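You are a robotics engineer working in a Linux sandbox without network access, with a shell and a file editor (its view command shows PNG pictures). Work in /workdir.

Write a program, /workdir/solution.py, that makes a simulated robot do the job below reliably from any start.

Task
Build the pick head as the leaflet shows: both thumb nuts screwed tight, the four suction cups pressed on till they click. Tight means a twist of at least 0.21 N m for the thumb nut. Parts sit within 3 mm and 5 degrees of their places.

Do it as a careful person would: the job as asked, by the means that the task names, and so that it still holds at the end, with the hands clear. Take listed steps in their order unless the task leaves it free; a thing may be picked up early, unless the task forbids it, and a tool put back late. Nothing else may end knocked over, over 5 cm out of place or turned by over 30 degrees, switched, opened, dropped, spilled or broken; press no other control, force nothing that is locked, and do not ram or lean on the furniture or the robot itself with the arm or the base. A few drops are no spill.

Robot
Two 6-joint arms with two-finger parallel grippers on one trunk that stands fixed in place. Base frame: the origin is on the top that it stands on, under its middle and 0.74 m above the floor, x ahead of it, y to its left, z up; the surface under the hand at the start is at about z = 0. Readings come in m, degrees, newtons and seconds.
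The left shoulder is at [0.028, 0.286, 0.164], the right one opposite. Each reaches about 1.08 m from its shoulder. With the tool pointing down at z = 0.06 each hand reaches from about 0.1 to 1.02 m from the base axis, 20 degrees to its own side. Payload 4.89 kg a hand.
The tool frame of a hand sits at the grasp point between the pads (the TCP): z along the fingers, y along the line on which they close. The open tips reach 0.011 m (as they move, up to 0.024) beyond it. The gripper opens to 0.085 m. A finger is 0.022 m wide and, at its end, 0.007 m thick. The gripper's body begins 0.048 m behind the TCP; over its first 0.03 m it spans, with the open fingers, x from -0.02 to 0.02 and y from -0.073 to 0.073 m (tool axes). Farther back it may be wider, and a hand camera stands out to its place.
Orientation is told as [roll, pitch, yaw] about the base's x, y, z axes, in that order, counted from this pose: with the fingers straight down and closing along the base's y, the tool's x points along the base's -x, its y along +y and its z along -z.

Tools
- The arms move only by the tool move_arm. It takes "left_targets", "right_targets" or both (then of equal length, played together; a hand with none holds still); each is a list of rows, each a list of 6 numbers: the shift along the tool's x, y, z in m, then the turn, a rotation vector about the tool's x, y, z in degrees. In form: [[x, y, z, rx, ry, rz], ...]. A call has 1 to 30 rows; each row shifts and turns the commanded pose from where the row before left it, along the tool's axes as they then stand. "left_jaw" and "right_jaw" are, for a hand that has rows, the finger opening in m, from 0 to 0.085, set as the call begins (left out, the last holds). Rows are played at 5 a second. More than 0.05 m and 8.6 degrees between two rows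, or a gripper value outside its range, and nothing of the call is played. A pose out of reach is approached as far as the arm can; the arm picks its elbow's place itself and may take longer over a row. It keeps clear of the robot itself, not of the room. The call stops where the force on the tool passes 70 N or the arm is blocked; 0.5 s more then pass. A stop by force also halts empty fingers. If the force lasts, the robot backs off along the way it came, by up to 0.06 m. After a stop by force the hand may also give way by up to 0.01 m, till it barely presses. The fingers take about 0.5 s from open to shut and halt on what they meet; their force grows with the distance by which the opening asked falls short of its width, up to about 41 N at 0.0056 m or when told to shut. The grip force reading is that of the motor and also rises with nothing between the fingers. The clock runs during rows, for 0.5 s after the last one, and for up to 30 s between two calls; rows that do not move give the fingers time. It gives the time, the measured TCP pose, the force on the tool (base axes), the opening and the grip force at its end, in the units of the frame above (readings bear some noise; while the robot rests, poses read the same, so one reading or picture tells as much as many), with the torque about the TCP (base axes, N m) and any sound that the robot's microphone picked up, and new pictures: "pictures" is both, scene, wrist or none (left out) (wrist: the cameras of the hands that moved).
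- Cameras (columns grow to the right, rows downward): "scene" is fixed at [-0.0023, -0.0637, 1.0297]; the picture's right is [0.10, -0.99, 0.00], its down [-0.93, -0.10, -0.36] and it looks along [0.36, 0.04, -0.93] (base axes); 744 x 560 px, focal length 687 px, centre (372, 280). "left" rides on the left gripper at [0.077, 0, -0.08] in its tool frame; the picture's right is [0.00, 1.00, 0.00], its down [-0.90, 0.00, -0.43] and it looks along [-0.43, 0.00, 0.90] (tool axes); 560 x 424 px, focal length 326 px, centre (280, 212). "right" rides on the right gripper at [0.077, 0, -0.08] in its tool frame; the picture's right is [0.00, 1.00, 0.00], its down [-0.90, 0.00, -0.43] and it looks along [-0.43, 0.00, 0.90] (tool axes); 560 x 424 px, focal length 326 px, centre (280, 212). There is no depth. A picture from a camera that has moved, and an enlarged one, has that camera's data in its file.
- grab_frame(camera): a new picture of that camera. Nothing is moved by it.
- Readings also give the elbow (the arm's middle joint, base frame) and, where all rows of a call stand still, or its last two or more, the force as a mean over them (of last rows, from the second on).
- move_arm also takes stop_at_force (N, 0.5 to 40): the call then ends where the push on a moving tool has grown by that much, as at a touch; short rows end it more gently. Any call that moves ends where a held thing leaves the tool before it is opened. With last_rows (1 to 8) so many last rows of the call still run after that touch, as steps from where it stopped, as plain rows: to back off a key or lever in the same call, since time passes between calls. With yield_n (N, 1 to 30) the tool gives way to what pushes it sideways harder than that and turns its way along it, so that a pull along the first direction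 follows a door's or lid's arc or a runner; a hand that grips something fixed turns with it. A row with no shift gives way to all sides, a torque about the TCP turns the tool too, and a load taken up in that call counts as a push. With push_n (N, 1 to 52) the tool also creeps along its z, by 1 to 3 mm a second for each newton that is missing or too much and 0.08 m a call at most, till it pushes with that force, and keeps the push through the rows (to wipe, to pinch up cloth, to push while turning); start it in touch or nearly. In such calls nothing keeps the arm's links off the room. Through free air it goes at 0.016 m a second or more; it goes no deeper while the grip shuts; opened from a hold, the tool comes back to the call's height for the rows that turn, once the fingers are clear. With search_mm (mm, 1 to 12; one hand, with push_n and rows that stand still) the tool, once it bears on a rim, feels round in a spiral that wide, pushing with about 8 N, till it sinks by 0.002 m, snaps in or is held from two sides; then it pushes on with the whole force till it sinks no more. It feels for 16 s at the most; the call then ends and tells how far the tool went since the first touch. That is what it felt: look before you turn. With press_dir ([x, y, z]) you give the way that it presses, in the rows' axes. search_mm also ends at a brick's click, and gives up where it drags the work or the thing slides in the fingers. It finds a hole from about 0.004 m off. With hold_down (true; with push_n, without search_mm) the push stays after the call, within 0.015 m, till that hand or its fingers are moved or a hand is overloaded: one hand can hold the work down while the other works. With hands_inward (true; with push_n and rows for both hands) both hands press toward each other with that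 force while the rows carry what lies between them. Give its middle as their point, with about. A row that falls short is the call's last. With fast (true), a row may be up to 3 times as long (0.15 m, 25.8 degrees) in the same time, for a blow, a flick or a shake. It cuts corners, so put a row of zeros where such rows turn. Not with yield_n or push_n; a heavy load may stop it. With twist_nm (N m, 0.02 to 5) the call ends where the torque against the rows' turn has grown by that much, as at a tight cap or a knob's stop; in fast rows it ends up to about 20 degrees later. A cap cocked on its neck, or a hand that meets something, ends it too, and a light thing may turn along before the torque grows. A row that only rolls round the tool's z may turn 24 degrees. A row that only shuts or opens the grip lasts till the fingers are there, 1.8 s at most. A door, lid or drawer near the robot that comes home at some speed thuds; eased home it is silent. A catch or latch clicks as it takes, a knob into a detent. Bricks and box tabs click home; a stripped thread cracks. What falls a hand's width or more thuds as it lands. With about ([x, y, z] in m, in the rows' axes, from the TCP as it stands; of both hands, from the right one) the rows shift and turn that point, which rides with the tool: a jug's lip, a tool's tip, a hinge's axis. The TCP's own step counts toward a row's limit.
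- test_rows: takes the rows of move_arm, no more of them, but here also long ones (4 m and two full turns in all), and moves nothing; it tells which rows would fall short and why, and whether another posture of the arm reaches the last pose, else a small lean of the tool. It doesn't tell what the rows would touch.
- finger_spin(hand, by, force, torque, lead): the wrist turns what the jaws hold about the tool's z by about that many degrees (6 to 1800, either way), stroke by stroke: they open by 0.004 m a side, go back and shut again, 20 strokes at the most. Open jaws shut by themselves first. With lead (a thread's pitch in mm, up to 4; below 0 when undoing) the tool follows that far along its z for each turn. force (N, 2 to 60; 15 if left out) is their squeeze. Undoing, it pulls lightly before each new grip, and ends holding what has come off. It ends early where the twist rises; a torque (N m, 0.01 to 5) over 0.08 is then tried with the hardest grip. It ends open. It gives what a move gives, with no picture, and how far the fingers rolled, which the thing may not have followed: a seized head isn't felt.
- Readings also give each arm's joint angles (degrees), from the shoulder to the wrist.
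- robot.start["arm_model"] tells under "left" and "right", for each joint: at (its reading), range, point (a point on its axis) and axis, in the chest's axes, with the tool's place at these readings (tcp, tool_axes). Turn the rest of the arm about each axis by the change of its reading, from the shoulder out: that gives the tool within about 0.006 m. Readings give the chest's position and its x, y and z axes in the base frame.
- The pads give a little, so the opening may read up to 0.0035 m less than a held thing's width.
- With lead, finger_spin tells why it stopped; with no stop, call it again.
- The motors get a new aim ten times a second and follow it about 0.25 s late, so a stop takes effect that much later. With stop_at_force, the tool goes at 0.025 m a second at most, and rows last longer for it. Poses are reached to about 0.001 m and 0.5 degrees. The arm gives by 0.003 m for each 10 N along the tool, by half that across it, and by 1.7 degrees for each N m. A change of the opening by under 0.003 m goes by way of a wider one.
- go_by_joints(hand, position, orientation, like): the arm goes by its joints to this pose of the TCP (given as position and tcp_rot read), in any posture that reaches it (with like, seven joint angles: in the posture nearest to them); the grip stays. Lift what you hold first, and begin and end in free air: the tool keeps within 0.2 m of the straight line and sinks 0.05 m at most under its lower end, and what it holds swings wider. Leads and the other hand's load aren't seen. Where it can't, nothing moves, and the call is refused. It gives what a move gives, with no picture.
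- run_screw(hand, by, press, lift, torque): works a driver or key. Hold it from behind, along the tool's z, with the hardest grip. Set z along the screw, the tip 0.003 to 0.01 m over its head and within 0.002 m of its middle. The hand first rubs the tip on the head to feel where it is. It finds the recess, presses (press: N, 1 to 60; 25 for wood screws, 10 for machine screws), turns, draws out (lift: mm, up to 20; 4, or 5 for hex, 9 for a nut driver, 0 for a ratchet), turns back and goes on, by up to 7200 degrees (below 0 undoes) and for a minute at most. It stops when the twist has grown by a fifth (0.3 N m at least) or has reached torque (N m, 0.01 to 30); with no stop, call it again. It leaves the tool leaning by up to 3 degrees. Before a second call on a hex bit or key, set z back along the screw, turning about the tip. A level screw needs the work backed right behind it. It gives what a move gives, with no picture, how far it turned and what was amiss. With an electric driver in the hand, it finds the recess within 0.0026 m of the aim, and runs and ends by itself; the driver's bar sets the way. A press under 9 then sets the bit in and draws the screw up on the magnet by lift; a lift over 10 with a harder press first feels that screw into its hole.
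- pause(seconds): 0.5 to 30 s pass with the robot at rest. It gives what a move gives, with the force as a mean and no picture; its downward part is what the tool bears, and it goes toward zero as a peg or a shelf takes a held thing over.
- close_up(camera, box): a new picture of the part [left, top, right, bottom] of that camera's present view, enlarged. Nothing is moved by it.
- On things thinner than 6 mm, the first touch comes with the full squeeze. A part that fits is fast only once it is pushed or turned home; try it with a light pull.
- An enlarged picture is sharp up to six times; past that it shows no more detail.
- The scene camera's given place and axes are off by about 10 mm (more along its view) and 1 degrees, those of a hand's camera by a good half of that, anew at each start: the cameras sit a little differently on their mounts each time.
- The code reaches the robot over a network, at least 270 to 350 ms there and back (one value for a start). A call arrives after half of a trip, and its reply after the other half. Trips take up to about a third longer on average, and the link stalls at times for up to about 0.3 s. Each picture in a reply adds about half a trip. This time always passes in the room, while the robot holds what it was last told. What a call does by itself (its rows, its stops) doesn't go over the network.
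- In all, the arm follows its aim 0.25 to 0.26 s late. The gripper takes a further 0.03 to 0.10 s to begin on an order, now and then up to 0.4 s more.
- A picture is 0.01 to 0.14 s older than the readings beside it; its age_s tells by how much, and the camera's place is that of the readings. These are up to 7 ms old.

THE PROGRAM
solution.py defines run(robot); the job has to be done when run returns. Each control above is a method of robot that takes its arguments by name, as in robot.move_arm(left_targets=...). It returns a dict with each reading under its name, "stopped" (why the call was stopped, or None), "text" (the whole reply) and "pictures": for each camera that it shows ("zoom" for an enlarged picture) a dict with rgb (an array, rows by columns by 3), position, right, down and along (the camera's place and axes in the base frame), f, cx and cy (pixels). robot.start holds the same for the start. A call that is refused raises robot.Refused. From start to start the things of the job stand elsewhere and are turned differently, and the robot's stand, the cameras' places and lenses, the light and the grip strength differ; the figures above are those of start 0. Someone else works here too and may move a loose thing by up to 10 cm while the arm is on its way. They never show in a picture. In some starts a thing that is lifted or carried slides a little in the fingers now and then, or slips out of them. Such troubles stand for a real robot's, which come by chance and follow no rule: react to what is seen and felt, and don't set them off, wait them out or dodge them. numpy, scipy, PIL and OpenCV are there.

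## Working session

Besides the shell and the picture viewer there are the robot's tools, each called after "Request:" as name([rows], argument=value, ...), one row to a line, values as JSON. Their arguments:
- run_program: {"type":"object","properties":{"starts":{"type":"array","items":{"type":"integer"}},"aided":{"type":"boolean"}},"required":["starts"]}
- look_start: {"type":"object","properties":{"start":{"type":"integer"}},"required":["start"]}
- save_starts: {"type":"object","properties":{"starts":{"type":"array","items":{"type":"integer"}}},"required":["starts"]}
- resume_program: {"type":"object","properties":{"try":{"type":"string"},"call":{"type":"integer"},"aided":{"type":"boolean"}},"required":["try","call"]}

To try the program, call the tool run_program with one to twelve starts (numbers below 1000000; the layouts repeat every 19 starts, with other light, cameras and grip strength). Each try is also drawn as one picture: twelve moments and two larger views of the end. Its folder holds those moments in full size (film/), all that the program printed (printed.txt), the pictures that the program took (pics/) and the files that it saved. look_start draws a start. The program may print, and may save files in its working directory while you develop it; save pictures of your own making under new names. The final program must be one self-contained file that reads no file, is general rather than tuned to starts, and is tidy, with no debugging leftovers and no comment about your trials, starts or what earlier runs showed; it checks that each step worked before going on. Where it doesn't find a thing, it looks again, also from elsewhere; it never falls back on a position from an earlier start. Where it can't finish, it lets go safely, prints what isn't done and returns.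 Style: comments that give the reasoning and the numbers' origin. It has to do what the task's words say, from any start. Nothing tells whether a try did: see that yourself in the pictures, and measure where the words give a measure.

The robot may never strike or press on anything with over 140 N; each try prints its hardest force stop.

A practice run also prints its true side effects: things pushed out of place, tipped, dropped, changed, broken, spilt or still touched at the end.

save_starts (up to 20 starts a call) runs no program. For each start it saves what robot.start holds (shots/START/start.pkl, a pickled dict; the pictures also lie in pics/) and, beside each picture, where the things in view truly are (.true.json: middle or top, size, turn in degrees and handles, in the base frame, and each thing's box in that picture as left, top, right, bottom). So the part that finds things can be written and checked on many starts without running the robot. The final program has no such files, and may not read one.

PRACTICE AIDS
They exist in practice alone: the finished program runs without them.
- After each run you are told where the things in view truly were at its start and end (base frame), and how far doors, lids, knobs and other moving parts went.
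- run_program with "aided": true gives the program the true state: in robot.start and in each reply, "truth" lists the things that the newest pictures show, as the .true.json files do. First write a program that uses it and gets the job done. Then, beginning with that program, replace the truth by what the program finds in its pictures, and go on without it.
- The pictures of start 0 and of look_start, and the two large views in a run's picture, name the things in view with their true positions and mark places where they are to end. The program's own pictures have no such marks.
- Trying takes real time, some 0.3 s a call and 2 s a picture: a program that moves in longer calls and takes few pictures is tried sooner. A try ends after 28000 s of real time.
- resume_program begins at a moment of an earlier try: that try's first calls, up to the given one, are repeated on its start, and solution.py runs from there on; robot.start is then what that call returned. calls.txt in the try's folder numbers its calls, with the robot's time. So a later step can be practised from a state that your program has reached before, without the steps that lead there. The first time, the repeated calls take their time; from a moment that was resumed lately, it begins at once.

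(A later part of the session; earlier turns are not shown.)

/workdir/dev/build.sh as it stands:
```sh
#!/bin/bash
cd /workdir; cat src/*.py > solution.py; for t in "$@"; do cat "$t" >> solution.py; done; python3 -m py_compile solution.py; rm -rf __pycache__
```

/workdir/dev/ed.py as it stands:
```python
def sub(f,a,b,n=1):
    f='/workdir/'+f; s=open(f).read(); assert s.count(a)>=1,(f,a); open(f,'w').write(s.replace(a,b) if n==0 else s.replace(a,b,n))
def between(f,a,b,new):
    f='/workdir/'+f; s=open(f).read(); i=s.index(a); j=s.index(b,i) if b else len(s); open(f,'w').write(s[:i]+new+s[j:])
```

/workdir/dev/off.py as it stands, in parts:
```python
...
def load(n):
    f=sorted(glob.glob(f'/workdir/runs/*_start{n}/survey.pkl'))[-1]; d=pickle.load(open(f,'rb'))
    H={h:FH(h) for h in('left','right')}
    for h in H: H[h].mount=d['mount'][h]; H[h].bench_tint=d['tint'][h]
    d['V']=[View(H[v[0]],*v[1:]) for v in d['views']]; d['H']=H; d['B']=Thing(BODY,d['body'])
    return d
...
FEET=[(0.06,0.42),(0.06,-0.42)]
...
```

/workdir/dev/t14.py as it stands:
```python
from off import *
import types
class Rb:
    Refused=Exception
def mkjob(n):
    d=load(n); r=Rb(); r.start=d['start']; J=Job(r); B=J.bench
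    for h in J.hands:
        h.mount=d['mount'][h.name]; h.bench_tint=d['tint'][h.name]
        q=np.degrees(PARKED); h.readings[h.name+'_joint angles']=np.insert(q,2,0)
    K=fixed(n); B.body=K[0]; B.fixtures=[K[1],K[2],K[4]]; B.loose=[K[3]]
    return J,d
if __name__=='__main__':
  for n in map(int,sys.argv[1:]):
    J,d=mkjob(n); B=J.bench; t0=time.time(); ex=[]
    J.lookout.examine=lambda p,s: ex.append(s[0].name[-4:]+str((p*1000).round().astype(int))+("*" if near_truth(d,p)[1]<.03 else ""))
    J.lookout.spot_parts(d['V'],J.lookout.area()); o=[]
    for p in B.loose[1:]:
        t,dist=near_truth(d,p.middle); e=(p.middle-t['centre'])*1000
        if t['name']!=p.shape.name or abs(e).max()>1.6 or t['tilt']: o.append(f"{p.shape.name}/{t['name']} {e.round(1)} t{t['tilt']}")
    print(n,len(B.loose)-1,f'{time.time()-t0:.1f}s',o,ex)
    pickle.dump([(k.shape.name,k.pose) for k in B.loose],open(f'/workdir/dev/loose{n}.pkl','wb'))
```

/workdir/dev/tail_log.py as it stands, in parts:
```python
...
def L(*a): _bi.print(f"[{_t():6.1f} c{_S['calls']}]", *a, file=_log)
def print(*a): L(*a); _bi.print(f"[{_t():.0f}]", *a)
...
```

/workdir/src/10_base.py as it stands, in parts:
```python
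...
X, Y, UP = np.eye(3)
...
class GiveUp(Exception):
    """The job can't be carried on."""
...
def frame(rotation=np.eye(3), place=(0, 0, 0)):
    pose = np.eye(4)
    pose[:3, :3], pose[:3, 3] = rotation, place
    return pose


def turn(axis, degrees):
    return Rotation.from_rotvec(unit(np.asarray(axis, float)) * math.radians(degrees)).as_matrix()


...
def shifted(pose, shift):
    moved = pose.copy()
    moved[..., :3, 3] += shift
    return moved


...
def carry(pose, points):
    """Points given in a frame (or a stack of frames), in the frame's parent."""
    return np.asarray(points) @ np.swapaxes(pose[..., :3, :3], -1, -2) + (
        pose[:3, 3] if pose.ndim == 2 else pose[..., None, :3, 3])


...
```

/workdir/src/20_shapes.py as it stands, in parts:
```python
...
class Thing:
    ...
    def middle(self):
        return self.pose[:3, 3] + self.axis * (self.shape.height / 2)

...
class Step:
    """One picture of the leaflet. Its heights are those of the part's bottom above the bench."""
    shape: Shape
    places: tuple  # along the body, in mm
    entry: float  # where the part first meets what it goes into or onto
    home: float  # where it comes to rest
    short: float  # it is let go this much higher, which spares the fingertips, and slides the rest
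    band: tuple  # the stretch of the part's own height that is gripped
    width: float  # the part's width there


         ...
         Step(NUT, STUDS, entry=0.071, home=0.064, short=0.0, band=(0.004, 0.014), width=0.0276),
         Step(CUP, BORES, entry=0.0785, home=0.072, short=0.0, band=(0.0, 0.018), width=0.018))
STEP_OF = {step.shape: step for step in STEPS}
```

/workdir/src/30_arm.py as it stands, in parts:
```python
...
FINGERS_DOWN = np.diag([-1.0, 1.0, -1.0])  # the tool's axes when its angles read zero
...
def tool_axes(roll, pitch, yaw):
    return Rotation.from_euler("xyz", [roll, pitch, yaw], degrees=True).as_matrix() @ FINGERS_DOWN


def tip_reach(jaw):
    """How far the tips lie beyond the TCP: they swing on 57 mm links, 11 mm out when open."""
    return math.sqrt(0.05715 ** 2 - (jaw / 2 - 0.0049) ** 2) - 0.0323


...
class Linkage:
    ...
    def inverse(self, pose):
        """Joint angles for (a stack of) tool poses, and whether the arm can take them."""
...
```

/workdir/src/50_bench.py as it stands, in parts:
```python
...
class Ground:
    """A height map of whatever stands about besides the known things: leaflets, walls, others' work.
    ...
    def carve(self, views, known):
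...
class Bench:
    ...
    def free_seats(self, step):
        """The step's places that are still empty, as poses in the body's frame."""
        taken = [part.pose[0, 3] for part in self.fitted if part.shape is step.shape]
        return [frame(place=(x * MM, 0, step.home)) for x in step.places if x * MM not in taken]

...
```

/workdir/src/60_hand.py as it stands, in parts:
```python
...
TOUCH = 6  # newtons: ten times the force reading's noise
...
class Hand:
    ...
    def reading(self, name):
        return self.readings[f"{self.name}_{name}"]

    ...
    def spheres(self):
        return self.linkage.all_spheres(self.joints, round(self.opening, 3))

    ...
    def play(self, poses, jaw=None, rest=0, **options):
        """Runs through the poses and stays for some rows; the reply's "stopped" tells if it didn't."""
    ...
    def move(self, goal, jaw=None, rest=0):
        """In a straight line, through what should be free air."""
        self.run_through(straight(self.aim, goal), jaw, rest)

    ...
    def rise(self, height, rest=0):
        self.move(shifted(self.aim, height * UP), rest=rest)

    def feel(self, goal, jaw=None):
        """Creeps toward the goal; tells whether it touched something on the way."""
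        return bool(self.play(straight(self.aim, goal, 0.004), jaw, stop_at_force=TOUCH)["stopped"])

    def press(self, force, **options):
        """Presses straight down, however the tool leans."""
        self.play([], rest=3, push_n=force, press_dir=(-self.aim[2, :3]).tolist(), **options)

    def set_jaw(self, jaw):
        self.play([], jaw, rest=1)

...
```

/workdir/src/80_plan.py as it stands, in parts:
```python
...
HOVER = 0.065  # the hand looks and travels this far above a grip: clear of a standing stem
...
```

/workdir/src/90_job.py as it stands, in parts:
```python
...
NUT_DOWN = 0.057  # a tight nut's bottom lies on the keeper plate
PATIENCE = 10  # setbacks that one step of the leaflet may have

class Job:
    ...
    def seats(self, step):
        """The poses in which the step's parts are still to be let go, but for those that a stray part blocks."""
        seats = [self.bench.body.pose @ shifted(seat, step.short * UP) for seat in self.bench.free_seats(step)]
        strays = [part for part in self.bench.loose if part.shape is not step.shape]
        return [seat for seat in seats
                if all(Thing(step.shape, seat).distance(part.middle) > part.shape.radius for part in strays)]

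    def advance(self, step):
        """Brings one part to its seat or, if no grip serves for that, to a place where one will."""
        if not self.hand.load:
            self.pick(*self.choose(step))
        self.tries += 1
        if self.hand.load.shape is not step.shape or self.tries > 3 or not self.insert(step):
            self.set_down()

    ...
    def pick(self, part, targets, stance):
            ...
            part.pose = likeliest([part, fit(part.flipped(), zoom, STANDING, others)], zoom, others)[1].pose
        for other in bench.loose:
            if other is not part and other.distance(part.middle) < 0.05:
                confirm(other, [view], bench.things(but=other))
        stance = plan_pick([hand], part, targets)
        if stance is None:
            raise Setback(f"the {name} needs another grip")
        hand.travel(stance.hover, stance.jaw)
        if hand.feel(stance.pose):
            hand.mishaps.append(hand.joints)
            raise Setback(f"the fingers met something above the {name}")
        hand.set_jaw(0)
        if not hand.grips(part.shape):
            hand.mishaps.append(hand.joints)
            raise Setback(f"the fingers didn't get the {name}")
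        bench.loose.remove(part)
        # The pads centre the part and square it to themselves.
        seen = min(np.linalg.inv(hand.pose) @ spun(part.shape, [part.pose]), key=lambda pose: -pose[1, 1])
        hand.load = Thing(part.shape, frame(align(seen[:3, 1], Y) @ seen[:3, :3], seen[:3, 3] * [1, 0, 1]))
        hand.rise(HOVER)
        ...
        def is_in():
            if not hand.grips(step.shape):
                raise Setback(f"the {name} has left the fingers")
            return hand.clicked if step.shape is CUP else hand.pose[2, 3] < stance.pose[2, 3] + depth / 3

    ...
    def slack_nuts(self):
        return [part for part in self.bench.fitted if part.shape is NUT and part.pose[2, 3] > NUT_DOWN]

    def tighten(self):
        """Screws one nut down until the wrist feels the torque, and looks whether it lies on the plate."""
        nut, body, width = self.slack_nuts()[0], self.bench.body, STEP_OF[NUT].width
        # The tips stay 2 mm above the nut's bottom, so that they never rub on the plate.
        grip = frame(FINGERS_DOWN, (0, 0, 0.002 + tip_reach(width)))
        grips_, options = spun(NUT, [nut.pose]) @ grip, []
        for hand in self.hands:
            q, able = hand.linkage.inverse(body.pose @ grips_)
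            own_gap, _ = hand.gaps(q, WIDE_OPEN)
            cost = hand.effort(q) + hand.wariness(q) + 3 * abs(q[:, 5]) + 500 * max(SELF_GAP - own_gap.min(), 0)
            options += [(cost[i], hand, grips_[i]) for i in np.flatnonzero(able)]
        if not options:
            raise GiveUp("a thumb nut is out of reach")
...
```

```bash
cd /workdir; grep -v "track_body" runs/013_start10/log.txt | sed -n '20,110p' | cut -c1-220
```

```text
[ 125.0 c47]   spot stem [480.1 193.2  29.3] t0.0 L0.55
[ 125.0 c47]   spot stem [202.7 -14.8  29.3] t0.0 L0.46
[ 125.0 c47] examine [204. -15.  52.]
[ 148.4 c53]   #5 search stem [202.7 -14.9  29.6] t0.0 L0.66
[ 148.4 c53] examine [360. 120.   8.]
[ 159.4 c59]   #6 search stem [351.9 121.    8.1] t97.7 L0.66
[ 159.4 c59] pick bush [398.9 149.2  13.4] t0.0 left [399. 149.  37.] lean0 jaw34 f0
[ 168.4 c62]   #7 pick/confirm bush [399.2 149.2  13.4] t0.0 d[ 0.3  0.  -0. ] [ 0.  -0.  -2.2] L0.91
[ 168.4 c62]   #8 pick/confirm plate [400.1   5.4  18. ] t0.0 d[0.2 0.  0. ] [ 0. -0. -0.] L0.97
[ 168.4 c62]   #9 pick/confirm stem [351.9 120.7   8.1] t97.7 d[-0.1 -0.3 -0. ] [ 0.  0. -0.] L0.49
[ 171.0 c64]     move_arm l {'stop_at_force': 6} at [399.  149.4  37.3] [-0.1, -0.2, -70.9] op34.3 F[-0.1, 1.1, -0.2] T0.0
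[ 175.2 c65]     move_arm l {'left_jaw': 0.0} at [399.  149.5  37.4] [0.0, -0.2, -70.9] op21.7 F[0.1, 0.2, 0.5] T-0.02
[ 177.6 c66] insert
[ 180.3 c69]   #10 approach/measure_load bush [281.2  57.7 103.9] t0.3 d[ 0.1 -0.  -0.1] [ 0.  -0.1 -0. ] L0.77
[ 180.3 c69]       guess 1 d[ 0.  -0.1 -0.3] t0.2 L0.79
[ 180.3 c69]       guess 13 d[-0.3 -0.7 -1.2] t1.1 L0.82
[ 183.3 c71]     move_arm l {'stop_at_force': 6} at [279.4  58.6  64.5] [0.0, 0.1, -119.9] op21.7 F[2.2, 0.6, -0.8] T0.02
[ 184.9 c71] release left [280.  59.  63.] lean0 jaw34 f0
[ 188.9 c76]   #13 check_seat/sight_on_body bush [279.9  59.   31.3] t0.2 d[ 0.1  0.  -0.2] [0.2 0.1 0. ] L0.90
[ 188.9 c76] pick bush [219.5 193.1  13.4] t0.0 right [216. 193.  37.] lean0 jaw34 f4
[ 201.3 c80]   #14 pick/confirm bush [219.5 193.1  13.4] t0.0 d[-0. -0.  0.] [-0.   0.  -0.1] L0.93
[ 204.1 c82]     move_arm r {'stop_at_force': 6} at [214.4 193.   36.1] [-0.2, 0.1, 2.7] op34.2 F[-0.1, 0.4, -0.7] T0.01
[ 208.3 c83]     move_arm r {'right_jaw': 0.0} at [214.4 193.1  36.3] [-0.1, 0.1, 2.7] op21.7 F[-0.3, 0.4, 0.3] T0.01
[ 210.7 c84] insert
[ 214.2 c87]   #15 approach/measure_load bush [279.5 -48.6 102.4] t0.2 d[ 0.1 -0.  -0.1] [-0.   0.1 -0. ] L0.78
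[ 214.2 c87]       guess 1 d[ 0.2 -0.1 -0.2] t0.1 L0.78
[ 214.2 c87]       guess 13 d[-0.8  1.8  4.8] t23.7 L0.60
[ 217.1 c89]     move_arm r {'stop_at_force': 6} at [277.5 -44.2  70.9] [0.1, 0.2, -59.9] op21.7 F[0.6, -0.5, -1.1] T-0.01 stopped in row 4 (right hand): the force on the tool changed by as much as was asked; the command
[ 218.7 c90]     move_arm r {'push_n': 12, 'search_mm': 3} at [278.  -43.5  60.2] [-0.4, 0.6, -59.4] op21.3 F[-2.3, 0.0, 0.3] T-0.02 the right tool went since the first touch: [0.0006, 0.0005, 0.0002] stopped in row 3 (r
[ 225.1 c90] release right [278. -44.  62.] lean0 jaw34 f0
[ 229.1 c95]   #18 check_seat/sight_on_body bush [280.5 -48.9  31.2] t0.2 d[ 0.1 -0.1 -0.2] [ 0.2  0.1 -0. ] L0.94
[ 229.1 c95] pick bush [369.3 214.5  13.4] t0.0 right [369. 215.  37.] lean0 jaw34 f0
[ 233.6 c98]   #19 pick/confirm bush [369.4 214.3  13.4] t0.0 d[ 0.1 -0.3  0. ] [ 0.   0.  -0.8] L0.91
[ 236.0 c100]     move_arm r {'stop_at_force': 6} at [369.1 213.2  36.8] [0.0, 0.1, -83.3] op34.3 F[-0.6, 0.0, -0.4] T0.0
[ 240.2 c101]     move_arm r {'right_jaw': 0.0} at [369.  213.   36.1] [0.1, 0.1, -83.3] op21.1 F[-0.1, 0.6, 1.6] T-0.02
[ 242.6 c102] insert
[ 242.6 c102] set_down
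[ 242.6 c103]     move_arm r {} at [367.5 213.2 102.5] [0.0, 0.0, -83.3] op0.0 F[-0.1, 0.3, 0.4] T0.02 stopped in row 1 (right hand): the held thing left the tool; the commanded pose is now the measured one
[ 243.8 c103] setback: the right arm stopped: stopped in row 1 (right hand): the held thing left the tool; the commanded pose is now the measured one
[ 243.8 c103] recover
[ 246.2 c105] review [367. 214.  80.]
[ 256.1 c111] spot_parts
[ 256.1 c111] examine [377. 194.   8.]
[ 263.3 c117]   #20 search bush [374.  199.3   8.9] t77.0 L0.82
[ 263.3 c117] pick bush [452.9 242.   13.4] t0.0 right [453. 242.  37.] lean0 jaw34 f0
[ 269.1 c120]   #21 pick/confirm bush [452.9 242.   13.4] t0.0 d[ 0.  0. -0.] [  0.   -0.  -14.9] L0.92
[ 269.1 c120]   #22 g/pick bush [453.3 242.2  13.4] t180.0 d[ 0.4  0.2 -0. ] [-0.   0.   5.8] L0.42
[ 269.1 c120]   #23 pick/confirm stem [480.1 193.3  29.2] t0.0 d[-0.1  0.2 -0. ] [-0.   0.  -2.5] L0.54
[ 271.5 c122]     move_arm r {'stop_at_force': 6} at [452.  241.3  37.4] [0.0, 0.0, -158.6] op33.8 F[-0.2, -0.4, -1.3] T0.02
[ 275.7 c123]     move_arm r {'right_jaw': 0.0} at [451.9 241.4  37.7] [0.0, 0.0, -158.6] op20.6 F[0.0, 0.6, 0.6] T0.0
[ 278.1 c124] insert
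[ 278.1 c124] set_down
[ 279.7 c127]   #24 approach/measure_load bush [460.8 259.4  77.9] t0.6 d[-0.2 -0.2  0. ] [ 0.3 -0.4 -0. ] L0.86
[ 279.7 c127]       guess 1 d[-0.2 -0.3  0.1] t0.4 L0.86
[ 279.7 c127]       guess 13 d[-3.1 -1.  11.6] t31.9 L0.50
[ 279.7 c128]     move_arm r {'stop_at_force': 6} at [458.8 259.7  38.6] [-0.1, 0.1, -165.0] op20.6 F[0.4, 0.1, -0.7] T-0.01
[ 285.3 c128] release right [459. 260.  38.] lean0 jaw34 f0
[ 287.7 c130] examine [460. 260.  14.]
[ 294.1 c136]   #25 search bush [459.8 259.9  13.5] t0.4 L0.93
[ 294.1 c136]   #26 g/examine bush [459.7 259.9  13.5] t0.4 d[-0.2 -0.3 -0.8] [-0.4 -0.3 -4.4] L0.93
[ 294.1 c136] pick bush [459.7 259.9  13.5] t0.4 right [460. 260.  37.] lean0 jaw34 f0
[ 299.3 c139]   #27 pick/confirm bush [459.6 259.9  13.5] t0.4 d[-0.2  0.  -0. ] [ -0.   0. -21.] L0.93
[ 299.3 c139]   #28 g/pick bush [459.5 259.4  13.5] t179.6 d[-0.1 -0.5 -0. ] [ 0.  -0.   6.3] L0.43
[ 302.1 c141]     move_arm r {'stop_at_force': 6} at [460.3 259.2  37.3] [-0.4, 0.4, 79.8] op34.0 F[-0.8, 0.5, -0.2] T0.03
[ 306.3 c142]     move_arm r {'right_jaw': 0.0} at [460.3 259.1  37.4] [-0.4, 0.4, 79.8] op21.6 F[-0.3, 0.5, -0.1] T-0.04
[ 308.7 c143] insert
[ 308.7 c143] set_down
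[ 310.3 c146]   #29 approach/measure_load bush [460.9 259.8  79. ] t0.3 d[-0.1  0.1 -0.1] [-0.1 -0.1 -0. ] L0.81
[ 310.3 c146]       guess 1 d[-0.2  0.3 -0.3] t0.2 L0.81
[ 310.3 c146]       guess 13 d[-0.4 -0.7  0.4] t2.5 L0.75
[ 310.3 c147]     move_arm r {'stop_at_force': 6} at [459.4 258.7  37.5] [-0.1, 0.0, 75.0] op21.6 F[-0.4, -0.5, 1.7] T-0.03
[ 315.9 c147] release right [460. 259.  37.] lean0 jaw34 f0
[ 318.3 c149] examine [460. 259.  14.]
[ 324.3 c155]   #30 search bush [459.7 259.6  13.4] t0.4 L0.92
[ 324.3 c155]   #31 g/examine bush [459.7 259.6  13.5] t0.4 d[ 0.1 -0.  -0.2] [-0.4 -0.  -1.9] L0.92
[ 324.3 c155] pick bush [459.7 259.6  13.5] t0.4 right [460. 260.  37.] lean0 jaw34 f0
[ 329.4 c158]   #32 pick/confirm bush [459.5 259.2  13.5] t0.4 d[-0.2 -0.4  0. ] [ 0.  -0.  -6.4] L0.95
[ 329.4 c158]   #33 g/pick bush [460.  259.   13.5] t179.6 d[ 0.5 -0.2 -0. ] [-0.   0.   3.2] L0.43
[ 332.2 c160]     move_arm r {'stop_at_force': 6} at [460.3 259.   36.7] [0.5, 0.1, 156.9] op34.0 F[-0.8, -0.1, -0.2] T0.02
[ 336.4 c161]     move_arm r {'right_jaw': 0.0} at [460.2 259.   37. ] [0.5, 0.1, 156.9] op20.9 F[-0.3, -0.7, 0.0] T0.03
[ 338.8 c162] insert
[ 338.8 c162] set_down
[ 340.4 c165]   #34 approach/measure_load bush [460.  259.8  78.4] t0.2 d[-0.1 -0.1 -0.1] [ 0.1 -0.1 -0. ] L0.82
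[ 340.4 c165]       guess 1 d[-0.3 -0.1 -0.4] t0.3 L0.83
[ 340.4 c165]       guess 13 d[-0.7  0.2 -0.9] t0.4 L0.87
[ 340.4 c166]     move_arm r {'stop_at_force': 6} at [460.6 260.1  37.1] [-0.1, -0.2, 150.0] op20.9 F[-1.1, -0.4, 0.5] T0.0
[ 345.9 c166] release right [461. 260.  37.] lean0 jaw34 f0
[ 348.4 c168] examine [460. 261.  14.]
[ 354.4 c174]   #35 search bush [460.  260.4  13.7] t0.4 L0.92
[ 354.4 c174]   #36 g/examine bush [460.  260.4  13.7] t0.3 d[ 0.1 -0.2  0.1] [-0.4 -0.2 -4.3] L0.92
[ 354.4 c174] pick bush [460.  260.4  13.7] t0.3 right [460. 261.  37.] lean0 jaw34 f0
```

```bash
cd /workdir/dev; export OMP_NUM_THREADS=1; python3 - <<'E'
from ed import *
f='src/90_job.py'
between(f,'''        """The poses in which the step's parts are still''','''    def advance''','''        """The poses in which the step's parts are still to be let go."""
        return [self.bench.body.pose @ shifted(seat, step.short * UP) for seat in self.bench.free_seats(step)]

''')
sub(f,'''        hand.feel(stance.pose)
        if not is_in():
            hand.press(12, search_mm=3)
''','''        # A firmer push lets the chamfers guide the part; only if it stands on the rim is the hole felt for.
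        hand.feel(stance.pose)
        if not is_in():
            hand.feel(stance.pose, force=PUSH)
        if not is_in():
            hand.press(PUSH, search_mm=3)
''')
sub(f,"PATIENCE = 10 ","PUSH = 12  # newtons: twice what a cup takes to click\nPATIENCE = 10 ")
sub(f,'''        # The tips stay 2 mm above the nut's bottom, so that they never rub on the plate.
        grip = frame(FINGERS_DOWN, (0, 0, 0.002 + tip_reach(width)))''','''        # The tips end with the knurl, 4 mm above the nut's bottom, so that they never rub on the plate.
        grip = frame(FINGERS_DOWN, (0, 0, 0.004 + tip_reach(width)))''')
sub('src/60_hand.py','''    def feel(self, goal, jaw=None):''','''    def feel(self, goal, force=TOUCH):''')
sub('src/60_hand.py','''0.004), jaw, stop_at_force=TOUCH)''','''0.004), stop_at_force=force)''')
sub('src/20_shapes.py',"home=0.072, short=0.0,","home=0.072, short=-0.002,")
sub('src/20_shapes.py',"# it is let go this much higher, which spares the fingertips, and slides the rest","# let go this much higher it spares the fingertips and slides the rest; a cup is pushed past")
E
cat > tail_break.py <<'E'
_tighten = Job.tighten
def _tt(self):
    nut = self.slack_nuts()[0]; _tighten(self); h = self.hand
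    if self.slack_nuts(): return
    g = h.aim.copy(); g[:3, 3] = carry(self.bench.body.pose @ nut.pose, UP * (0.004 + tip_reach(.0276)))
    h.move(shifted(g, .02 * UP), .036, rest=1); h.feel(g); h.set_jaw(0)
    for sign, n in ((1, 3), (-1, 14)):
        out = []
        for i in range(n):
            r = h.play([h.aim @ frame(turn(UP, sign * (1.0 if i < 8 else 3)))], rest=4, twist_nm=.4); out.append((round(h.reading('tcp_rot')[2], 1), h.reading('wrist_torque')[2]))
        print('twist', sign, *out)
    h.set_jaw(.04); h.rise(HOVER); raise GiveUp('dev')
Job.tighten = _tt
E
cd ..; dev/build.sh dev/tail_log.py dev/tail_break.py
```

```text
(no output)
```

Request:
run_program(starts=[10,0])

```text
start 10: the program ran to its end; ended at 85 s after 33 calls; force stops 0; side effects: none; picture: runs/014_start10/film.png
truly, at the start (base frame, m): guide bush middle [0.369, 0.214, 0.014], turned -52.0 degrees; nozzle stem middle [0.48, 0.193, 0.029], turned -176.0 degrees; guide bush middle [0.399, 0.149, 0.014], turned 83.0 degrees; nozzle stem middle [0.142, 0.216, 0.029], turned 144.0 degrees; guide bush middle [0.219, 0.193, 0.014], turned 27.0 degrees; nozzle stem middle [0.352, 0.121, 0.008], turned 104.0 degrees; guide bush middle [0.453, 0.242, 0.014], turned -12.0 degrees; nozzle stem middle [0.203, -0.015, 0.029], turned -121.0 degrees; keeper plate middle [0.4, 0.005, 0.018], turned -90.0 degrees; suction cup middle [0.442, 0.0, 0.009], turned -115.0 degrees; suction cup middle [0.351, 0.063, 0.009], turned 176.0 degrees; suction cup middle [0.107, -0.14, 0.009], turned -9.0 degrees; thumb nut middle [0.396, -0.178, 0.007], turned 136.0 degrees; thumb nut middle [0.098, -0.083, 0.007], turned 66.0 degrees; leaflet middle [0.59, -0.059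, 0.133], turned -96.0 degrees; plate rest middle [0.4, 0.005, 0.007], turned -90.0 degrees
truly, at the end (base frame, m): guide bush middle [0.369, 0.214, 0.014], turned -52.0 degrees; nozzle stem middle [0.48, 0.193, 0.029], turned -176.0 degrees; guide bush middle [0.399, 0.149, 0.014], turned 83.0 degrees; nozzle stem middle [0.142, 0.216, 0.029], turned 144.0 degrees; guide bush middle [0.219, 0.193, 0.014], turned 27.0 degrees; nozzle stem middle [0.352, 0.121, 0.008], turned 104.0 degrees; guide bush middle [0.453, 0.242, 0.014], turned -12.0 degrees; nozzle stem middle [0.203, -0.015, 0.029], turned -121.0 degrees; keeper plate middle [0.4, 0.005, 0.018], turned -90.0 degrees; suction cup middle [0.442, 0.0, 0.009], turned -115.0 degrees; suction cup middle [0.351, 0.063, 0.009], turned 176.0 degrees; suction cup middle [0.107, -0.14, 0.009], turned -9.0 degrees; suction cup middle [0.319, -0.395, 0.009], turned 81.0 degrees; thumb nut middle [0.396, -0.178, 0.007], turned 136.0 degrees; thumb nut middle [0.098, -0.083, 0.007], turned 66.0 degrees
[82] stopped: the right arm stopped: stopped in row 30 (right hand): the arm was blocked (forearm on something outside); the commanded pose is now the measured one
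[85] fitted 0 real 105 cpu 7 calls 33

start 0: the program ran to its end; ended at 432 s after 220 calls; force stops 0; side effects: head keeper is still touched; picture: runs/014_start0/film.png
truly, at the start (base frame, m): guide bush middle [0.195, 0.002, 0.014], turned 56.0 degrees; nozzle stem middle [0.228, 0.29, 0.029], turned -147.0 degrees; guide bush middle [0.178, 0.147, 0.014], turned -33.0 degrees; nozzle stem middle [0.5, 0.159, 0.029], turned 69.0 degrees; guide bush middle [0.303, 0.293, 0.014], turned 41.0 degrees; nozzle stem middle [0.114, 0.036, 0.029], turned 57.0 degrees; guide bush middle [0.45, 0.153, 0.014], turned -39.0 degrees; nozzle stem middle [0.395, 0.142, 0.029], turned -65.0 degrees; keeper plate middle [0.409, -0.023, 0.018], turned -81.0 degrees; suction cup middle [0.425, -0.208, 0.009], turned -87.0 degrees; suction cup middle [0.417, -0.247, 0.009], turned 72.0 degrees; suction cup middle [0.35, -0.049, 0.009], turned -101.0 degrees; suction cup middle [0.377, -0.175, 0.009], turned 146.0 degrees; thumb nut middle [0.201, -0.318, 0.007], turned -75.0 degrees; thumb nut middle [0.425, -0.375, 0.007], turned 33.0 degrees; leaflet middle [0.616, -0.109, 0.133], turned -94.0 degrees
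truly, at the end (base frame, m): guide bush middle [0.281, -0.041, 0.032], turned 54.0 degrees; nozzle stem middle [0.28, -0.149, 0.049], turned -112.0 degrees; guide bush middle [0.28, -0.077, 0.032], turned -21.0 degrees; nozzle stem middle [0.28, -0.114, 0.049], turned 38.0 degrees; guide bush middle [0.28, -0.149, 0.032], turned -42.0 degrees; nozzle stem middle [0.281, -0.041, 0.049], turned 75.0 degrees; guide bush middle [0.28, -0.113, 0.032], turned -113.0 degrees; nozzle stem middle [0.28, -0.077, 0.049], turned -121.0 degrees; keeper plate middle [0.253, -0.12, 0.84], turned -145.0 degrees; suction cup middle [0.425, -0.208, 0.009], turned -87.0 degrees; suction cup middle [0.417, -0.247, 0.009], turned 72.0 degrees; suction cup middle [0.35, -0.049, 0.009], turned -101.0 degrees; suction cup middle [0.377, -0.175, 0.009], turned 146.0 degrees; thumb nut middle [0.201, -0.318, 0.007], turned -75.0 degrees; thumb nut middle [0.425, -0.375, 0.007], turned 33.0 degrees
[398] setback: the body isn't to be seen
[411] setback: the body isn't to be seen
[425] setback: the body isn't to be seen
[426] stopped: there is no room to set the keeper plate down
[432] fitted 8 real 705 cpu 57 calls 220
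```

View /workdir/runs/014_start10/film.png

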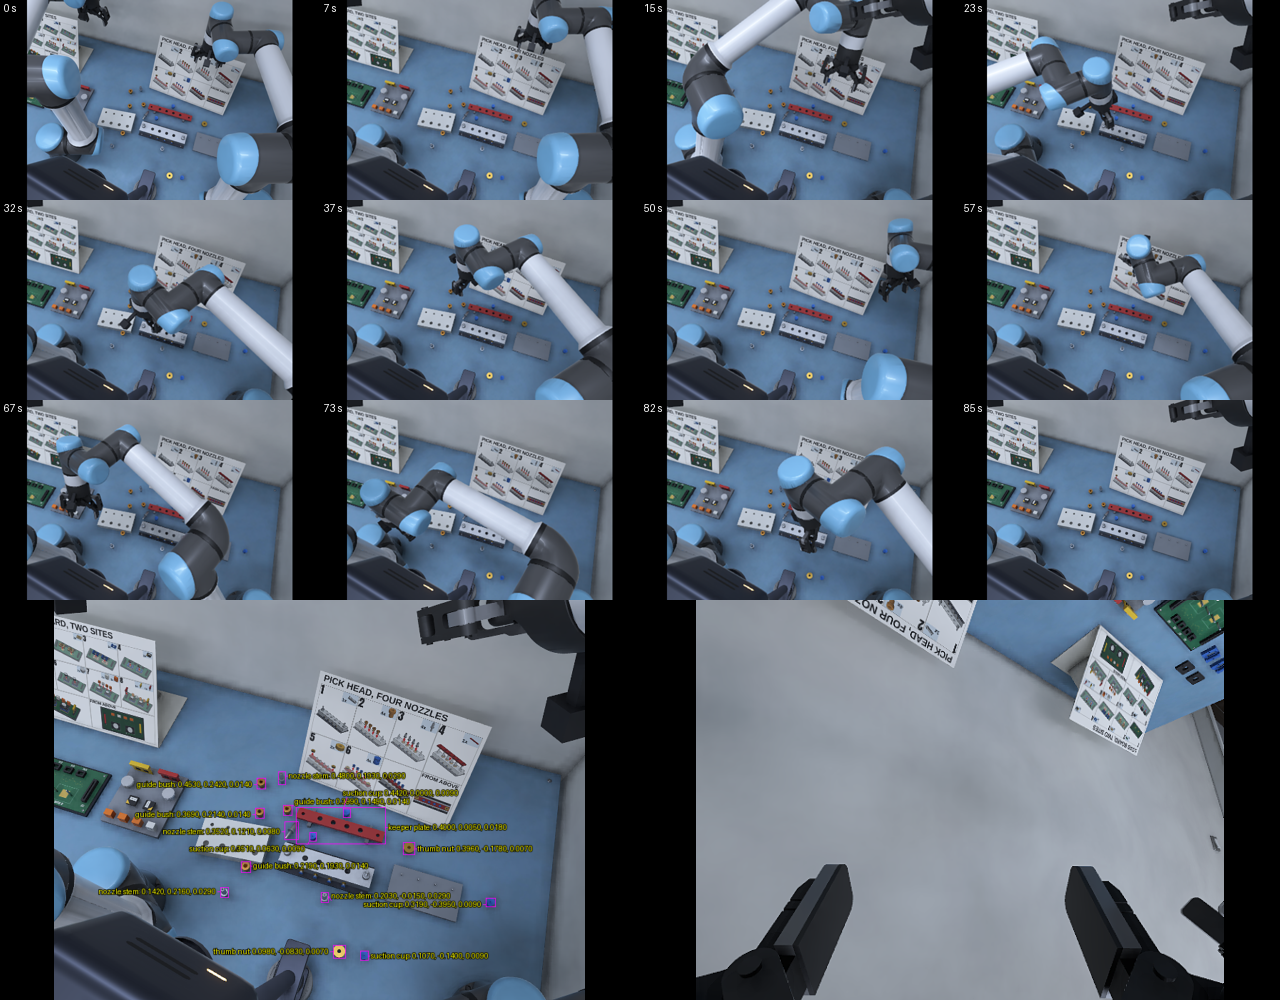

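```bash
cd /workdir; tail -5 runs/014_start10/log.txt | cut -c1-300; sed -n '/pick plate/,$p' runs/014_start0/log.txt | cut -c1-200; grep -B1 -A2 "measure_load.*L0.[0-5]" runs/014_start0/log.txt | cut -c1-150 | head -40
```

```text
[  72.5 c32]     move_arm r {'right_jaw': 0.085} at [132.7 -82.3 457.8] [2.3, 16.7, 83.0] op85.3 F[0.0, -0.8, -0.2] T0.0 the right forearm leant on something, up to 68 N hardest press of base, trunk or arm so far: 56 N stops so far: 1 stopped in row 30 (right hand): the arm was blocked (forearm on s
[  81.8 c32] stopped: the right arm stopped: stopped in row 30 (right hand): the arm was blocked (forearm on something outside); the commanded pose is now the measured one
[  81.8 c32] finish
[  81.8 c33]     move_arm r {} at [ 241.7 -128.5  852.2] [0.1, -43.1, 35.1] op85.3 F[0.3, 0.6, -0.2] T0.03 hardest press of base, trunk or arm so far: 56 N stops so far: 1
[  84.7 c33] fitted 0 real 105 cpu 7 calls 33
[ 375.4 c188] pick plate [408.9 -23.5  17.9] t0.5 right [409. -24.  32.] lean1 jaw42 f0
[ 379.7 c191]   #52 pick/confirm plate [409.2 -23.4  17.9] t0.5 d[ 0.3  0.1 -0. ] [-0.  -0.   0.1] L0.98
[ 381.8 c193]     move_arm r {'stop_at_force': 6} at [408.2 -23.1  31.2] [0.5, -0.2, 98.5] op42.0 F[-0.2, 0.0, 0.6] T-0.02
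[ 386.0 c194]     move_arm r {'right_jaw': 0.0} at [408.1 -23.1  31.4] [0.4, -0.2, 98.8] op29.9 F[0.1, -0.7, 0.7] T-0.04
[ 388.4 c195] insert
[ 390.4 c198]   #53 approach/measure_load plate [279.5 -93.5 116.2] t0.1 d[ 0.1 -0.  -0. ] [-0.1  0.1  0. ] L0.90
[ 390.4 c198]       guess 1 d[ 0.2 -0.  -0.1] t0.1 L0.89
[ 390.4 c198]       guess 39 d[-0.1 -5.1  4.6] t1.8 L0.78
[ 390.4 c198]   #54 track_body/confirm body [280.1 -95.1  35.5] t0.0 d[-0.1  0.   0. ] [-0. -0.  0.] L0.26
[ 390.4 c198] refind_body
[ 398.0 c202]   #55 refind_body/confirm body [477.3 -41.1  35.5] t0.0 d[ 2.1 -0.9  0. ] [ 0.  -0.  -1.4] L0.11
[ 398.0 c202] setback: the body isn't to be seen
[ 398.0 c202] recover
[ 398.0 c203]     move_arm r {'stop_at_force': 6} at [353.3 -76.1 281.2] [0.1, 0.7, -165.2] op30.3 F[-0.1, 0.0, -1.3] T0.07
[ 399.7 c203] insert
[ 403.7 c206]   #56 approach/measure_load plate [278.5 -94.9 118.2] t0.3 d[-0.1 -0.2 -0.1] [ 0.2 -0.  -0. ] L0.66
[ 403.7 c206]       guess 1 d[ 0.2  0.  -1.9] t0.0 L0.89
[ 403.7 c206]       guess 39 d[ 0.3 -4.8  3.1] t2.5 L0.78
[ 403.7 c206]   #57 track_body/confirm body [280.  -95.1  35.5] t0.0 d[-0.2  0.   0. ] [-0. -0. -0.] L0.30
[ 403.7 c206] refind_body
[ 411.1 c210]   #58 refind_body/confirm body [530.  -44.   35.5] t0.0 d[ 2.3 -1.3 -0. ] [0.  0.  0.4] L0.21
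[ 411.1 c210] setback: the body isn't to be seen
[ 411.1 c210] recover
[ 411.1 c211]     move_arm r {'stop_at_force': 6} at [354.1 -75.1 280.8] [-0.1, 0.4, -165.1] op30.3 F[-0.5, -0.2, -1.9] T0.03
[ 412.8 c211] insert
[ 416.9 c214]   #59 approach/measure_load plate [279.7 -94.2 117.9] t0.3 d[-0.1 -0.1 -0.1] [ 0.  -0.   0.1] L0.38
[ 416.9 c214]       guess 1 d[ 0.   0.  -3.7] t0.1 L0.88
[ 416.9 c214]       guess 39 d[ 0.3 -3.2 -0.3] t1.5 L0.72
[ 416.9 c214]   #60 track_body/confirm body [280.1 -95.1  35.5] t0.0 d[-0.1 -0.   0. ] [-0.  -0.   0.1] L0.31
[ 416.9 c214] refind_body
[ 424.6 c218]   #61 refind_body/confirm body [529.4 -39.6  35.5] t0.0 d[ 1.7  0.6 -0. ] [ 0.   0.  -0.1] L0.21
[ 424.6 c218] setback: the body isn't to be seen
[ 424.6 c218] recover
[ 424.6 c219]     move_arm r {'stop_at_force': 6} at [353.9 -74.6 280.8] [-0.2, 0.9, -165.2] op30.3 F[-0.4, -0.5, -2.1] T0.0
[ 426.3 c219] set_down
[ 426.3 c219] stopped: there is no room to set the keeper plate down
[ 426.3 c219] finish
[ 431.5 c220] fitted 8 real 705 cpu 57 calls 220
[ 286.2 c127] insert
[ 288.5 c130]   #30 approach/measure_load stem [279.8 -39.2 119.2] t0.4 d[-0.1  0.   0.1] [-0.  -0.2 -0. ] L0.34
[ 288.5 c130]       guess 1 d[-0.1  0.1 -2.8] t0.1 L0.73
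[ 288.5 c130]       guess 13 d[-0.1  0.1 -2.7] t0.1 L0.73
--
[ 310.8 c144] insert
[ 313.6 c147]   #36 approach/measure_load stem [279.3 -77.  117.7] t0.1 d[ 0.1  0.1 -0. ] [ 0.   0.1 -0. ] L0.35
[ 313.6 c147]       guess 1 d[ 0.2  0.1 -2.6] t0.1 L0.61
[ 313.6 c147]       guess 13 d[ 9.5 -9.3 16.4] t24.9 L0.37
--
[ 335.9 c161] insert
[ 339.0 c164]   #42 approach/measure_load stem [ 282.  -112.1  117.9] t0.4 d[ 0.  -0.1 -0. ] [ 0.2  0.  -0. ] L0.53
[ 339.0 c164]       guess 1 d[ 0.1 -0.1 -0.2] t0.2 L0.57
[ 339.0 c164]       guess 13 d[-4.8 -5.4 12. ] t29.4 L0.31
--
[ 362.7 c178] insert
[ 366.6 c181]   #48 approach/measure_load stem [ 280.5 -151.1  117.9] t0.3 d[0.1 0.1 0. ] [ 0.2  0.2 -0. ] L0.58
[ 366.6 c181]       guess 1 d[ 0.1 -0.1  0.1] t0.3 L0.57
[ 366.6 c181]       guess 13 d[-6.9 -6.6 10.3] t23.7 L0.26
--
[ 412.8 c211] insert
[ 416.9 c214]   #59 approach/measure_load plate [279.7 -94.2 117.9] t0.3 d[-0.1 -0.1 -0.1] [ 0.  -0.   0.1] L0.38
[ 416.9 c214]       guess 1 d[ 0.   0.  -3.7] t0.1 L0.88
[ 416.9 c214]       guess 39 d[ 0.3 -3.2 -0.3] t1.5 L0.72
```

```bash
cd /workdir/dev; export OMP_NUM_THREADS=1; python3 - <<'E'
from t14 import *
J,d=mkjob(10); h=J.hands[1]; L=h.linkage
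q,_=L.inverse(frame(tool_axes(2.3,16.7,83),(.1327,-.0823,.4578))); print(np.degrees(q)); root,fore,wr=L.spheres(q); print(root[-4:],fore[0])
for n in (0,1,2,3,4,5,7,9,10,11,16,17,18):
    d=load(n); g=Ground(FEET); g.carve(d['V'],[]); free=g.height<=.006; x,y=g.points[...,0],g.points[...,1]
    out=[]
    for xx in (.05,.2,.4):
        m=free&(abs(x-xx)<.03); out.append((round(y[m].min(),2),round(y[m].max(),2)) if m.any() else None)
    s=d['start']
    print(n,'body',d['B'].middle[:2].round(2),*[tuple(map(float,o)) for o in out if o],'xmin',round(x[free].min(),2),'xmax',round(x[free].max(),2),'elbows',s['left_elbow'],s['right_elbow'])
E
```

```text
[ 58.5763  -9.6134  79.5668  53.7545  94.714  -23.4148]
[[ 0.006  -0.4701  0.5829  0.06  ]
 [-0.0309 -0.4475  0.5829  0.06  ]
 [-0.0679 -0.425   0.5829  0.06  ]
 [-0.1049 -0.4024  0.5829  0.06  ]] [ 0.0171 -0.4769  0.5829  0.043 ]
0 body [ 0.28 -0.09] (-0.63, 0.64) (-0.63, 0.9) (-0.63, 0.65) xmin -0.12 xmax 0.74 elbows [0.0854, 0.4062, 0.5893] [0.0123, -0.4138, 0.5846]
1 body [0.28 0.  ] (-0.53, 0.68) (-0.53, 0.79) (-0.53, 0.78) xmin -0.12 xmax 0.74 elbows [0.0527, 0.4095, 0.5882] [0.153, -0.3739, 0.5773]
2 body [ 0.28 -0.09] (-0.63, 0.89) (-0.63, 0.71) (-0.63, 0.66) xmin -0.12 xmax 0.74 elbows [0.1211, 0.4109, 0.5845] [0.0667, -0.4102, 0.5854]
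3 body [0.28 0.  ] (-0.53, 0.81) (-0.53, 0.79) (-0.53, 0.9) xmin -0.12 xmax 0.74 elbows [0.0769, 0.4141, 0.5889] [0.1374, -0.3874, 0.5806]
4 body [0.23 0.01] (-0.52, 0.62) (-0.53, 0.9) (-0.53, 0.82) xmin -0.12 xmax 0.69 elbows [0.0056, 0.3832, 0.5846] [0.146, -0.351, 0.5754]Traceback (most recent call last):
  File "<stdin>", line 5, in <module>
  File "/workdir/dev/off.py", line 32, in load
    f=sorted(glob.glob(f'/workdir/runs/*_start{n}/survey.pkl'))[-1]; d=pickle.load(open(f,'rb'))
      ~~~~~~~~~~~~~~~~~~~~~~~~~~~~~~~~~~~~~~~~~~~~~~~~~~~~~~~~~^^^^
IndexError: list index out of range
```

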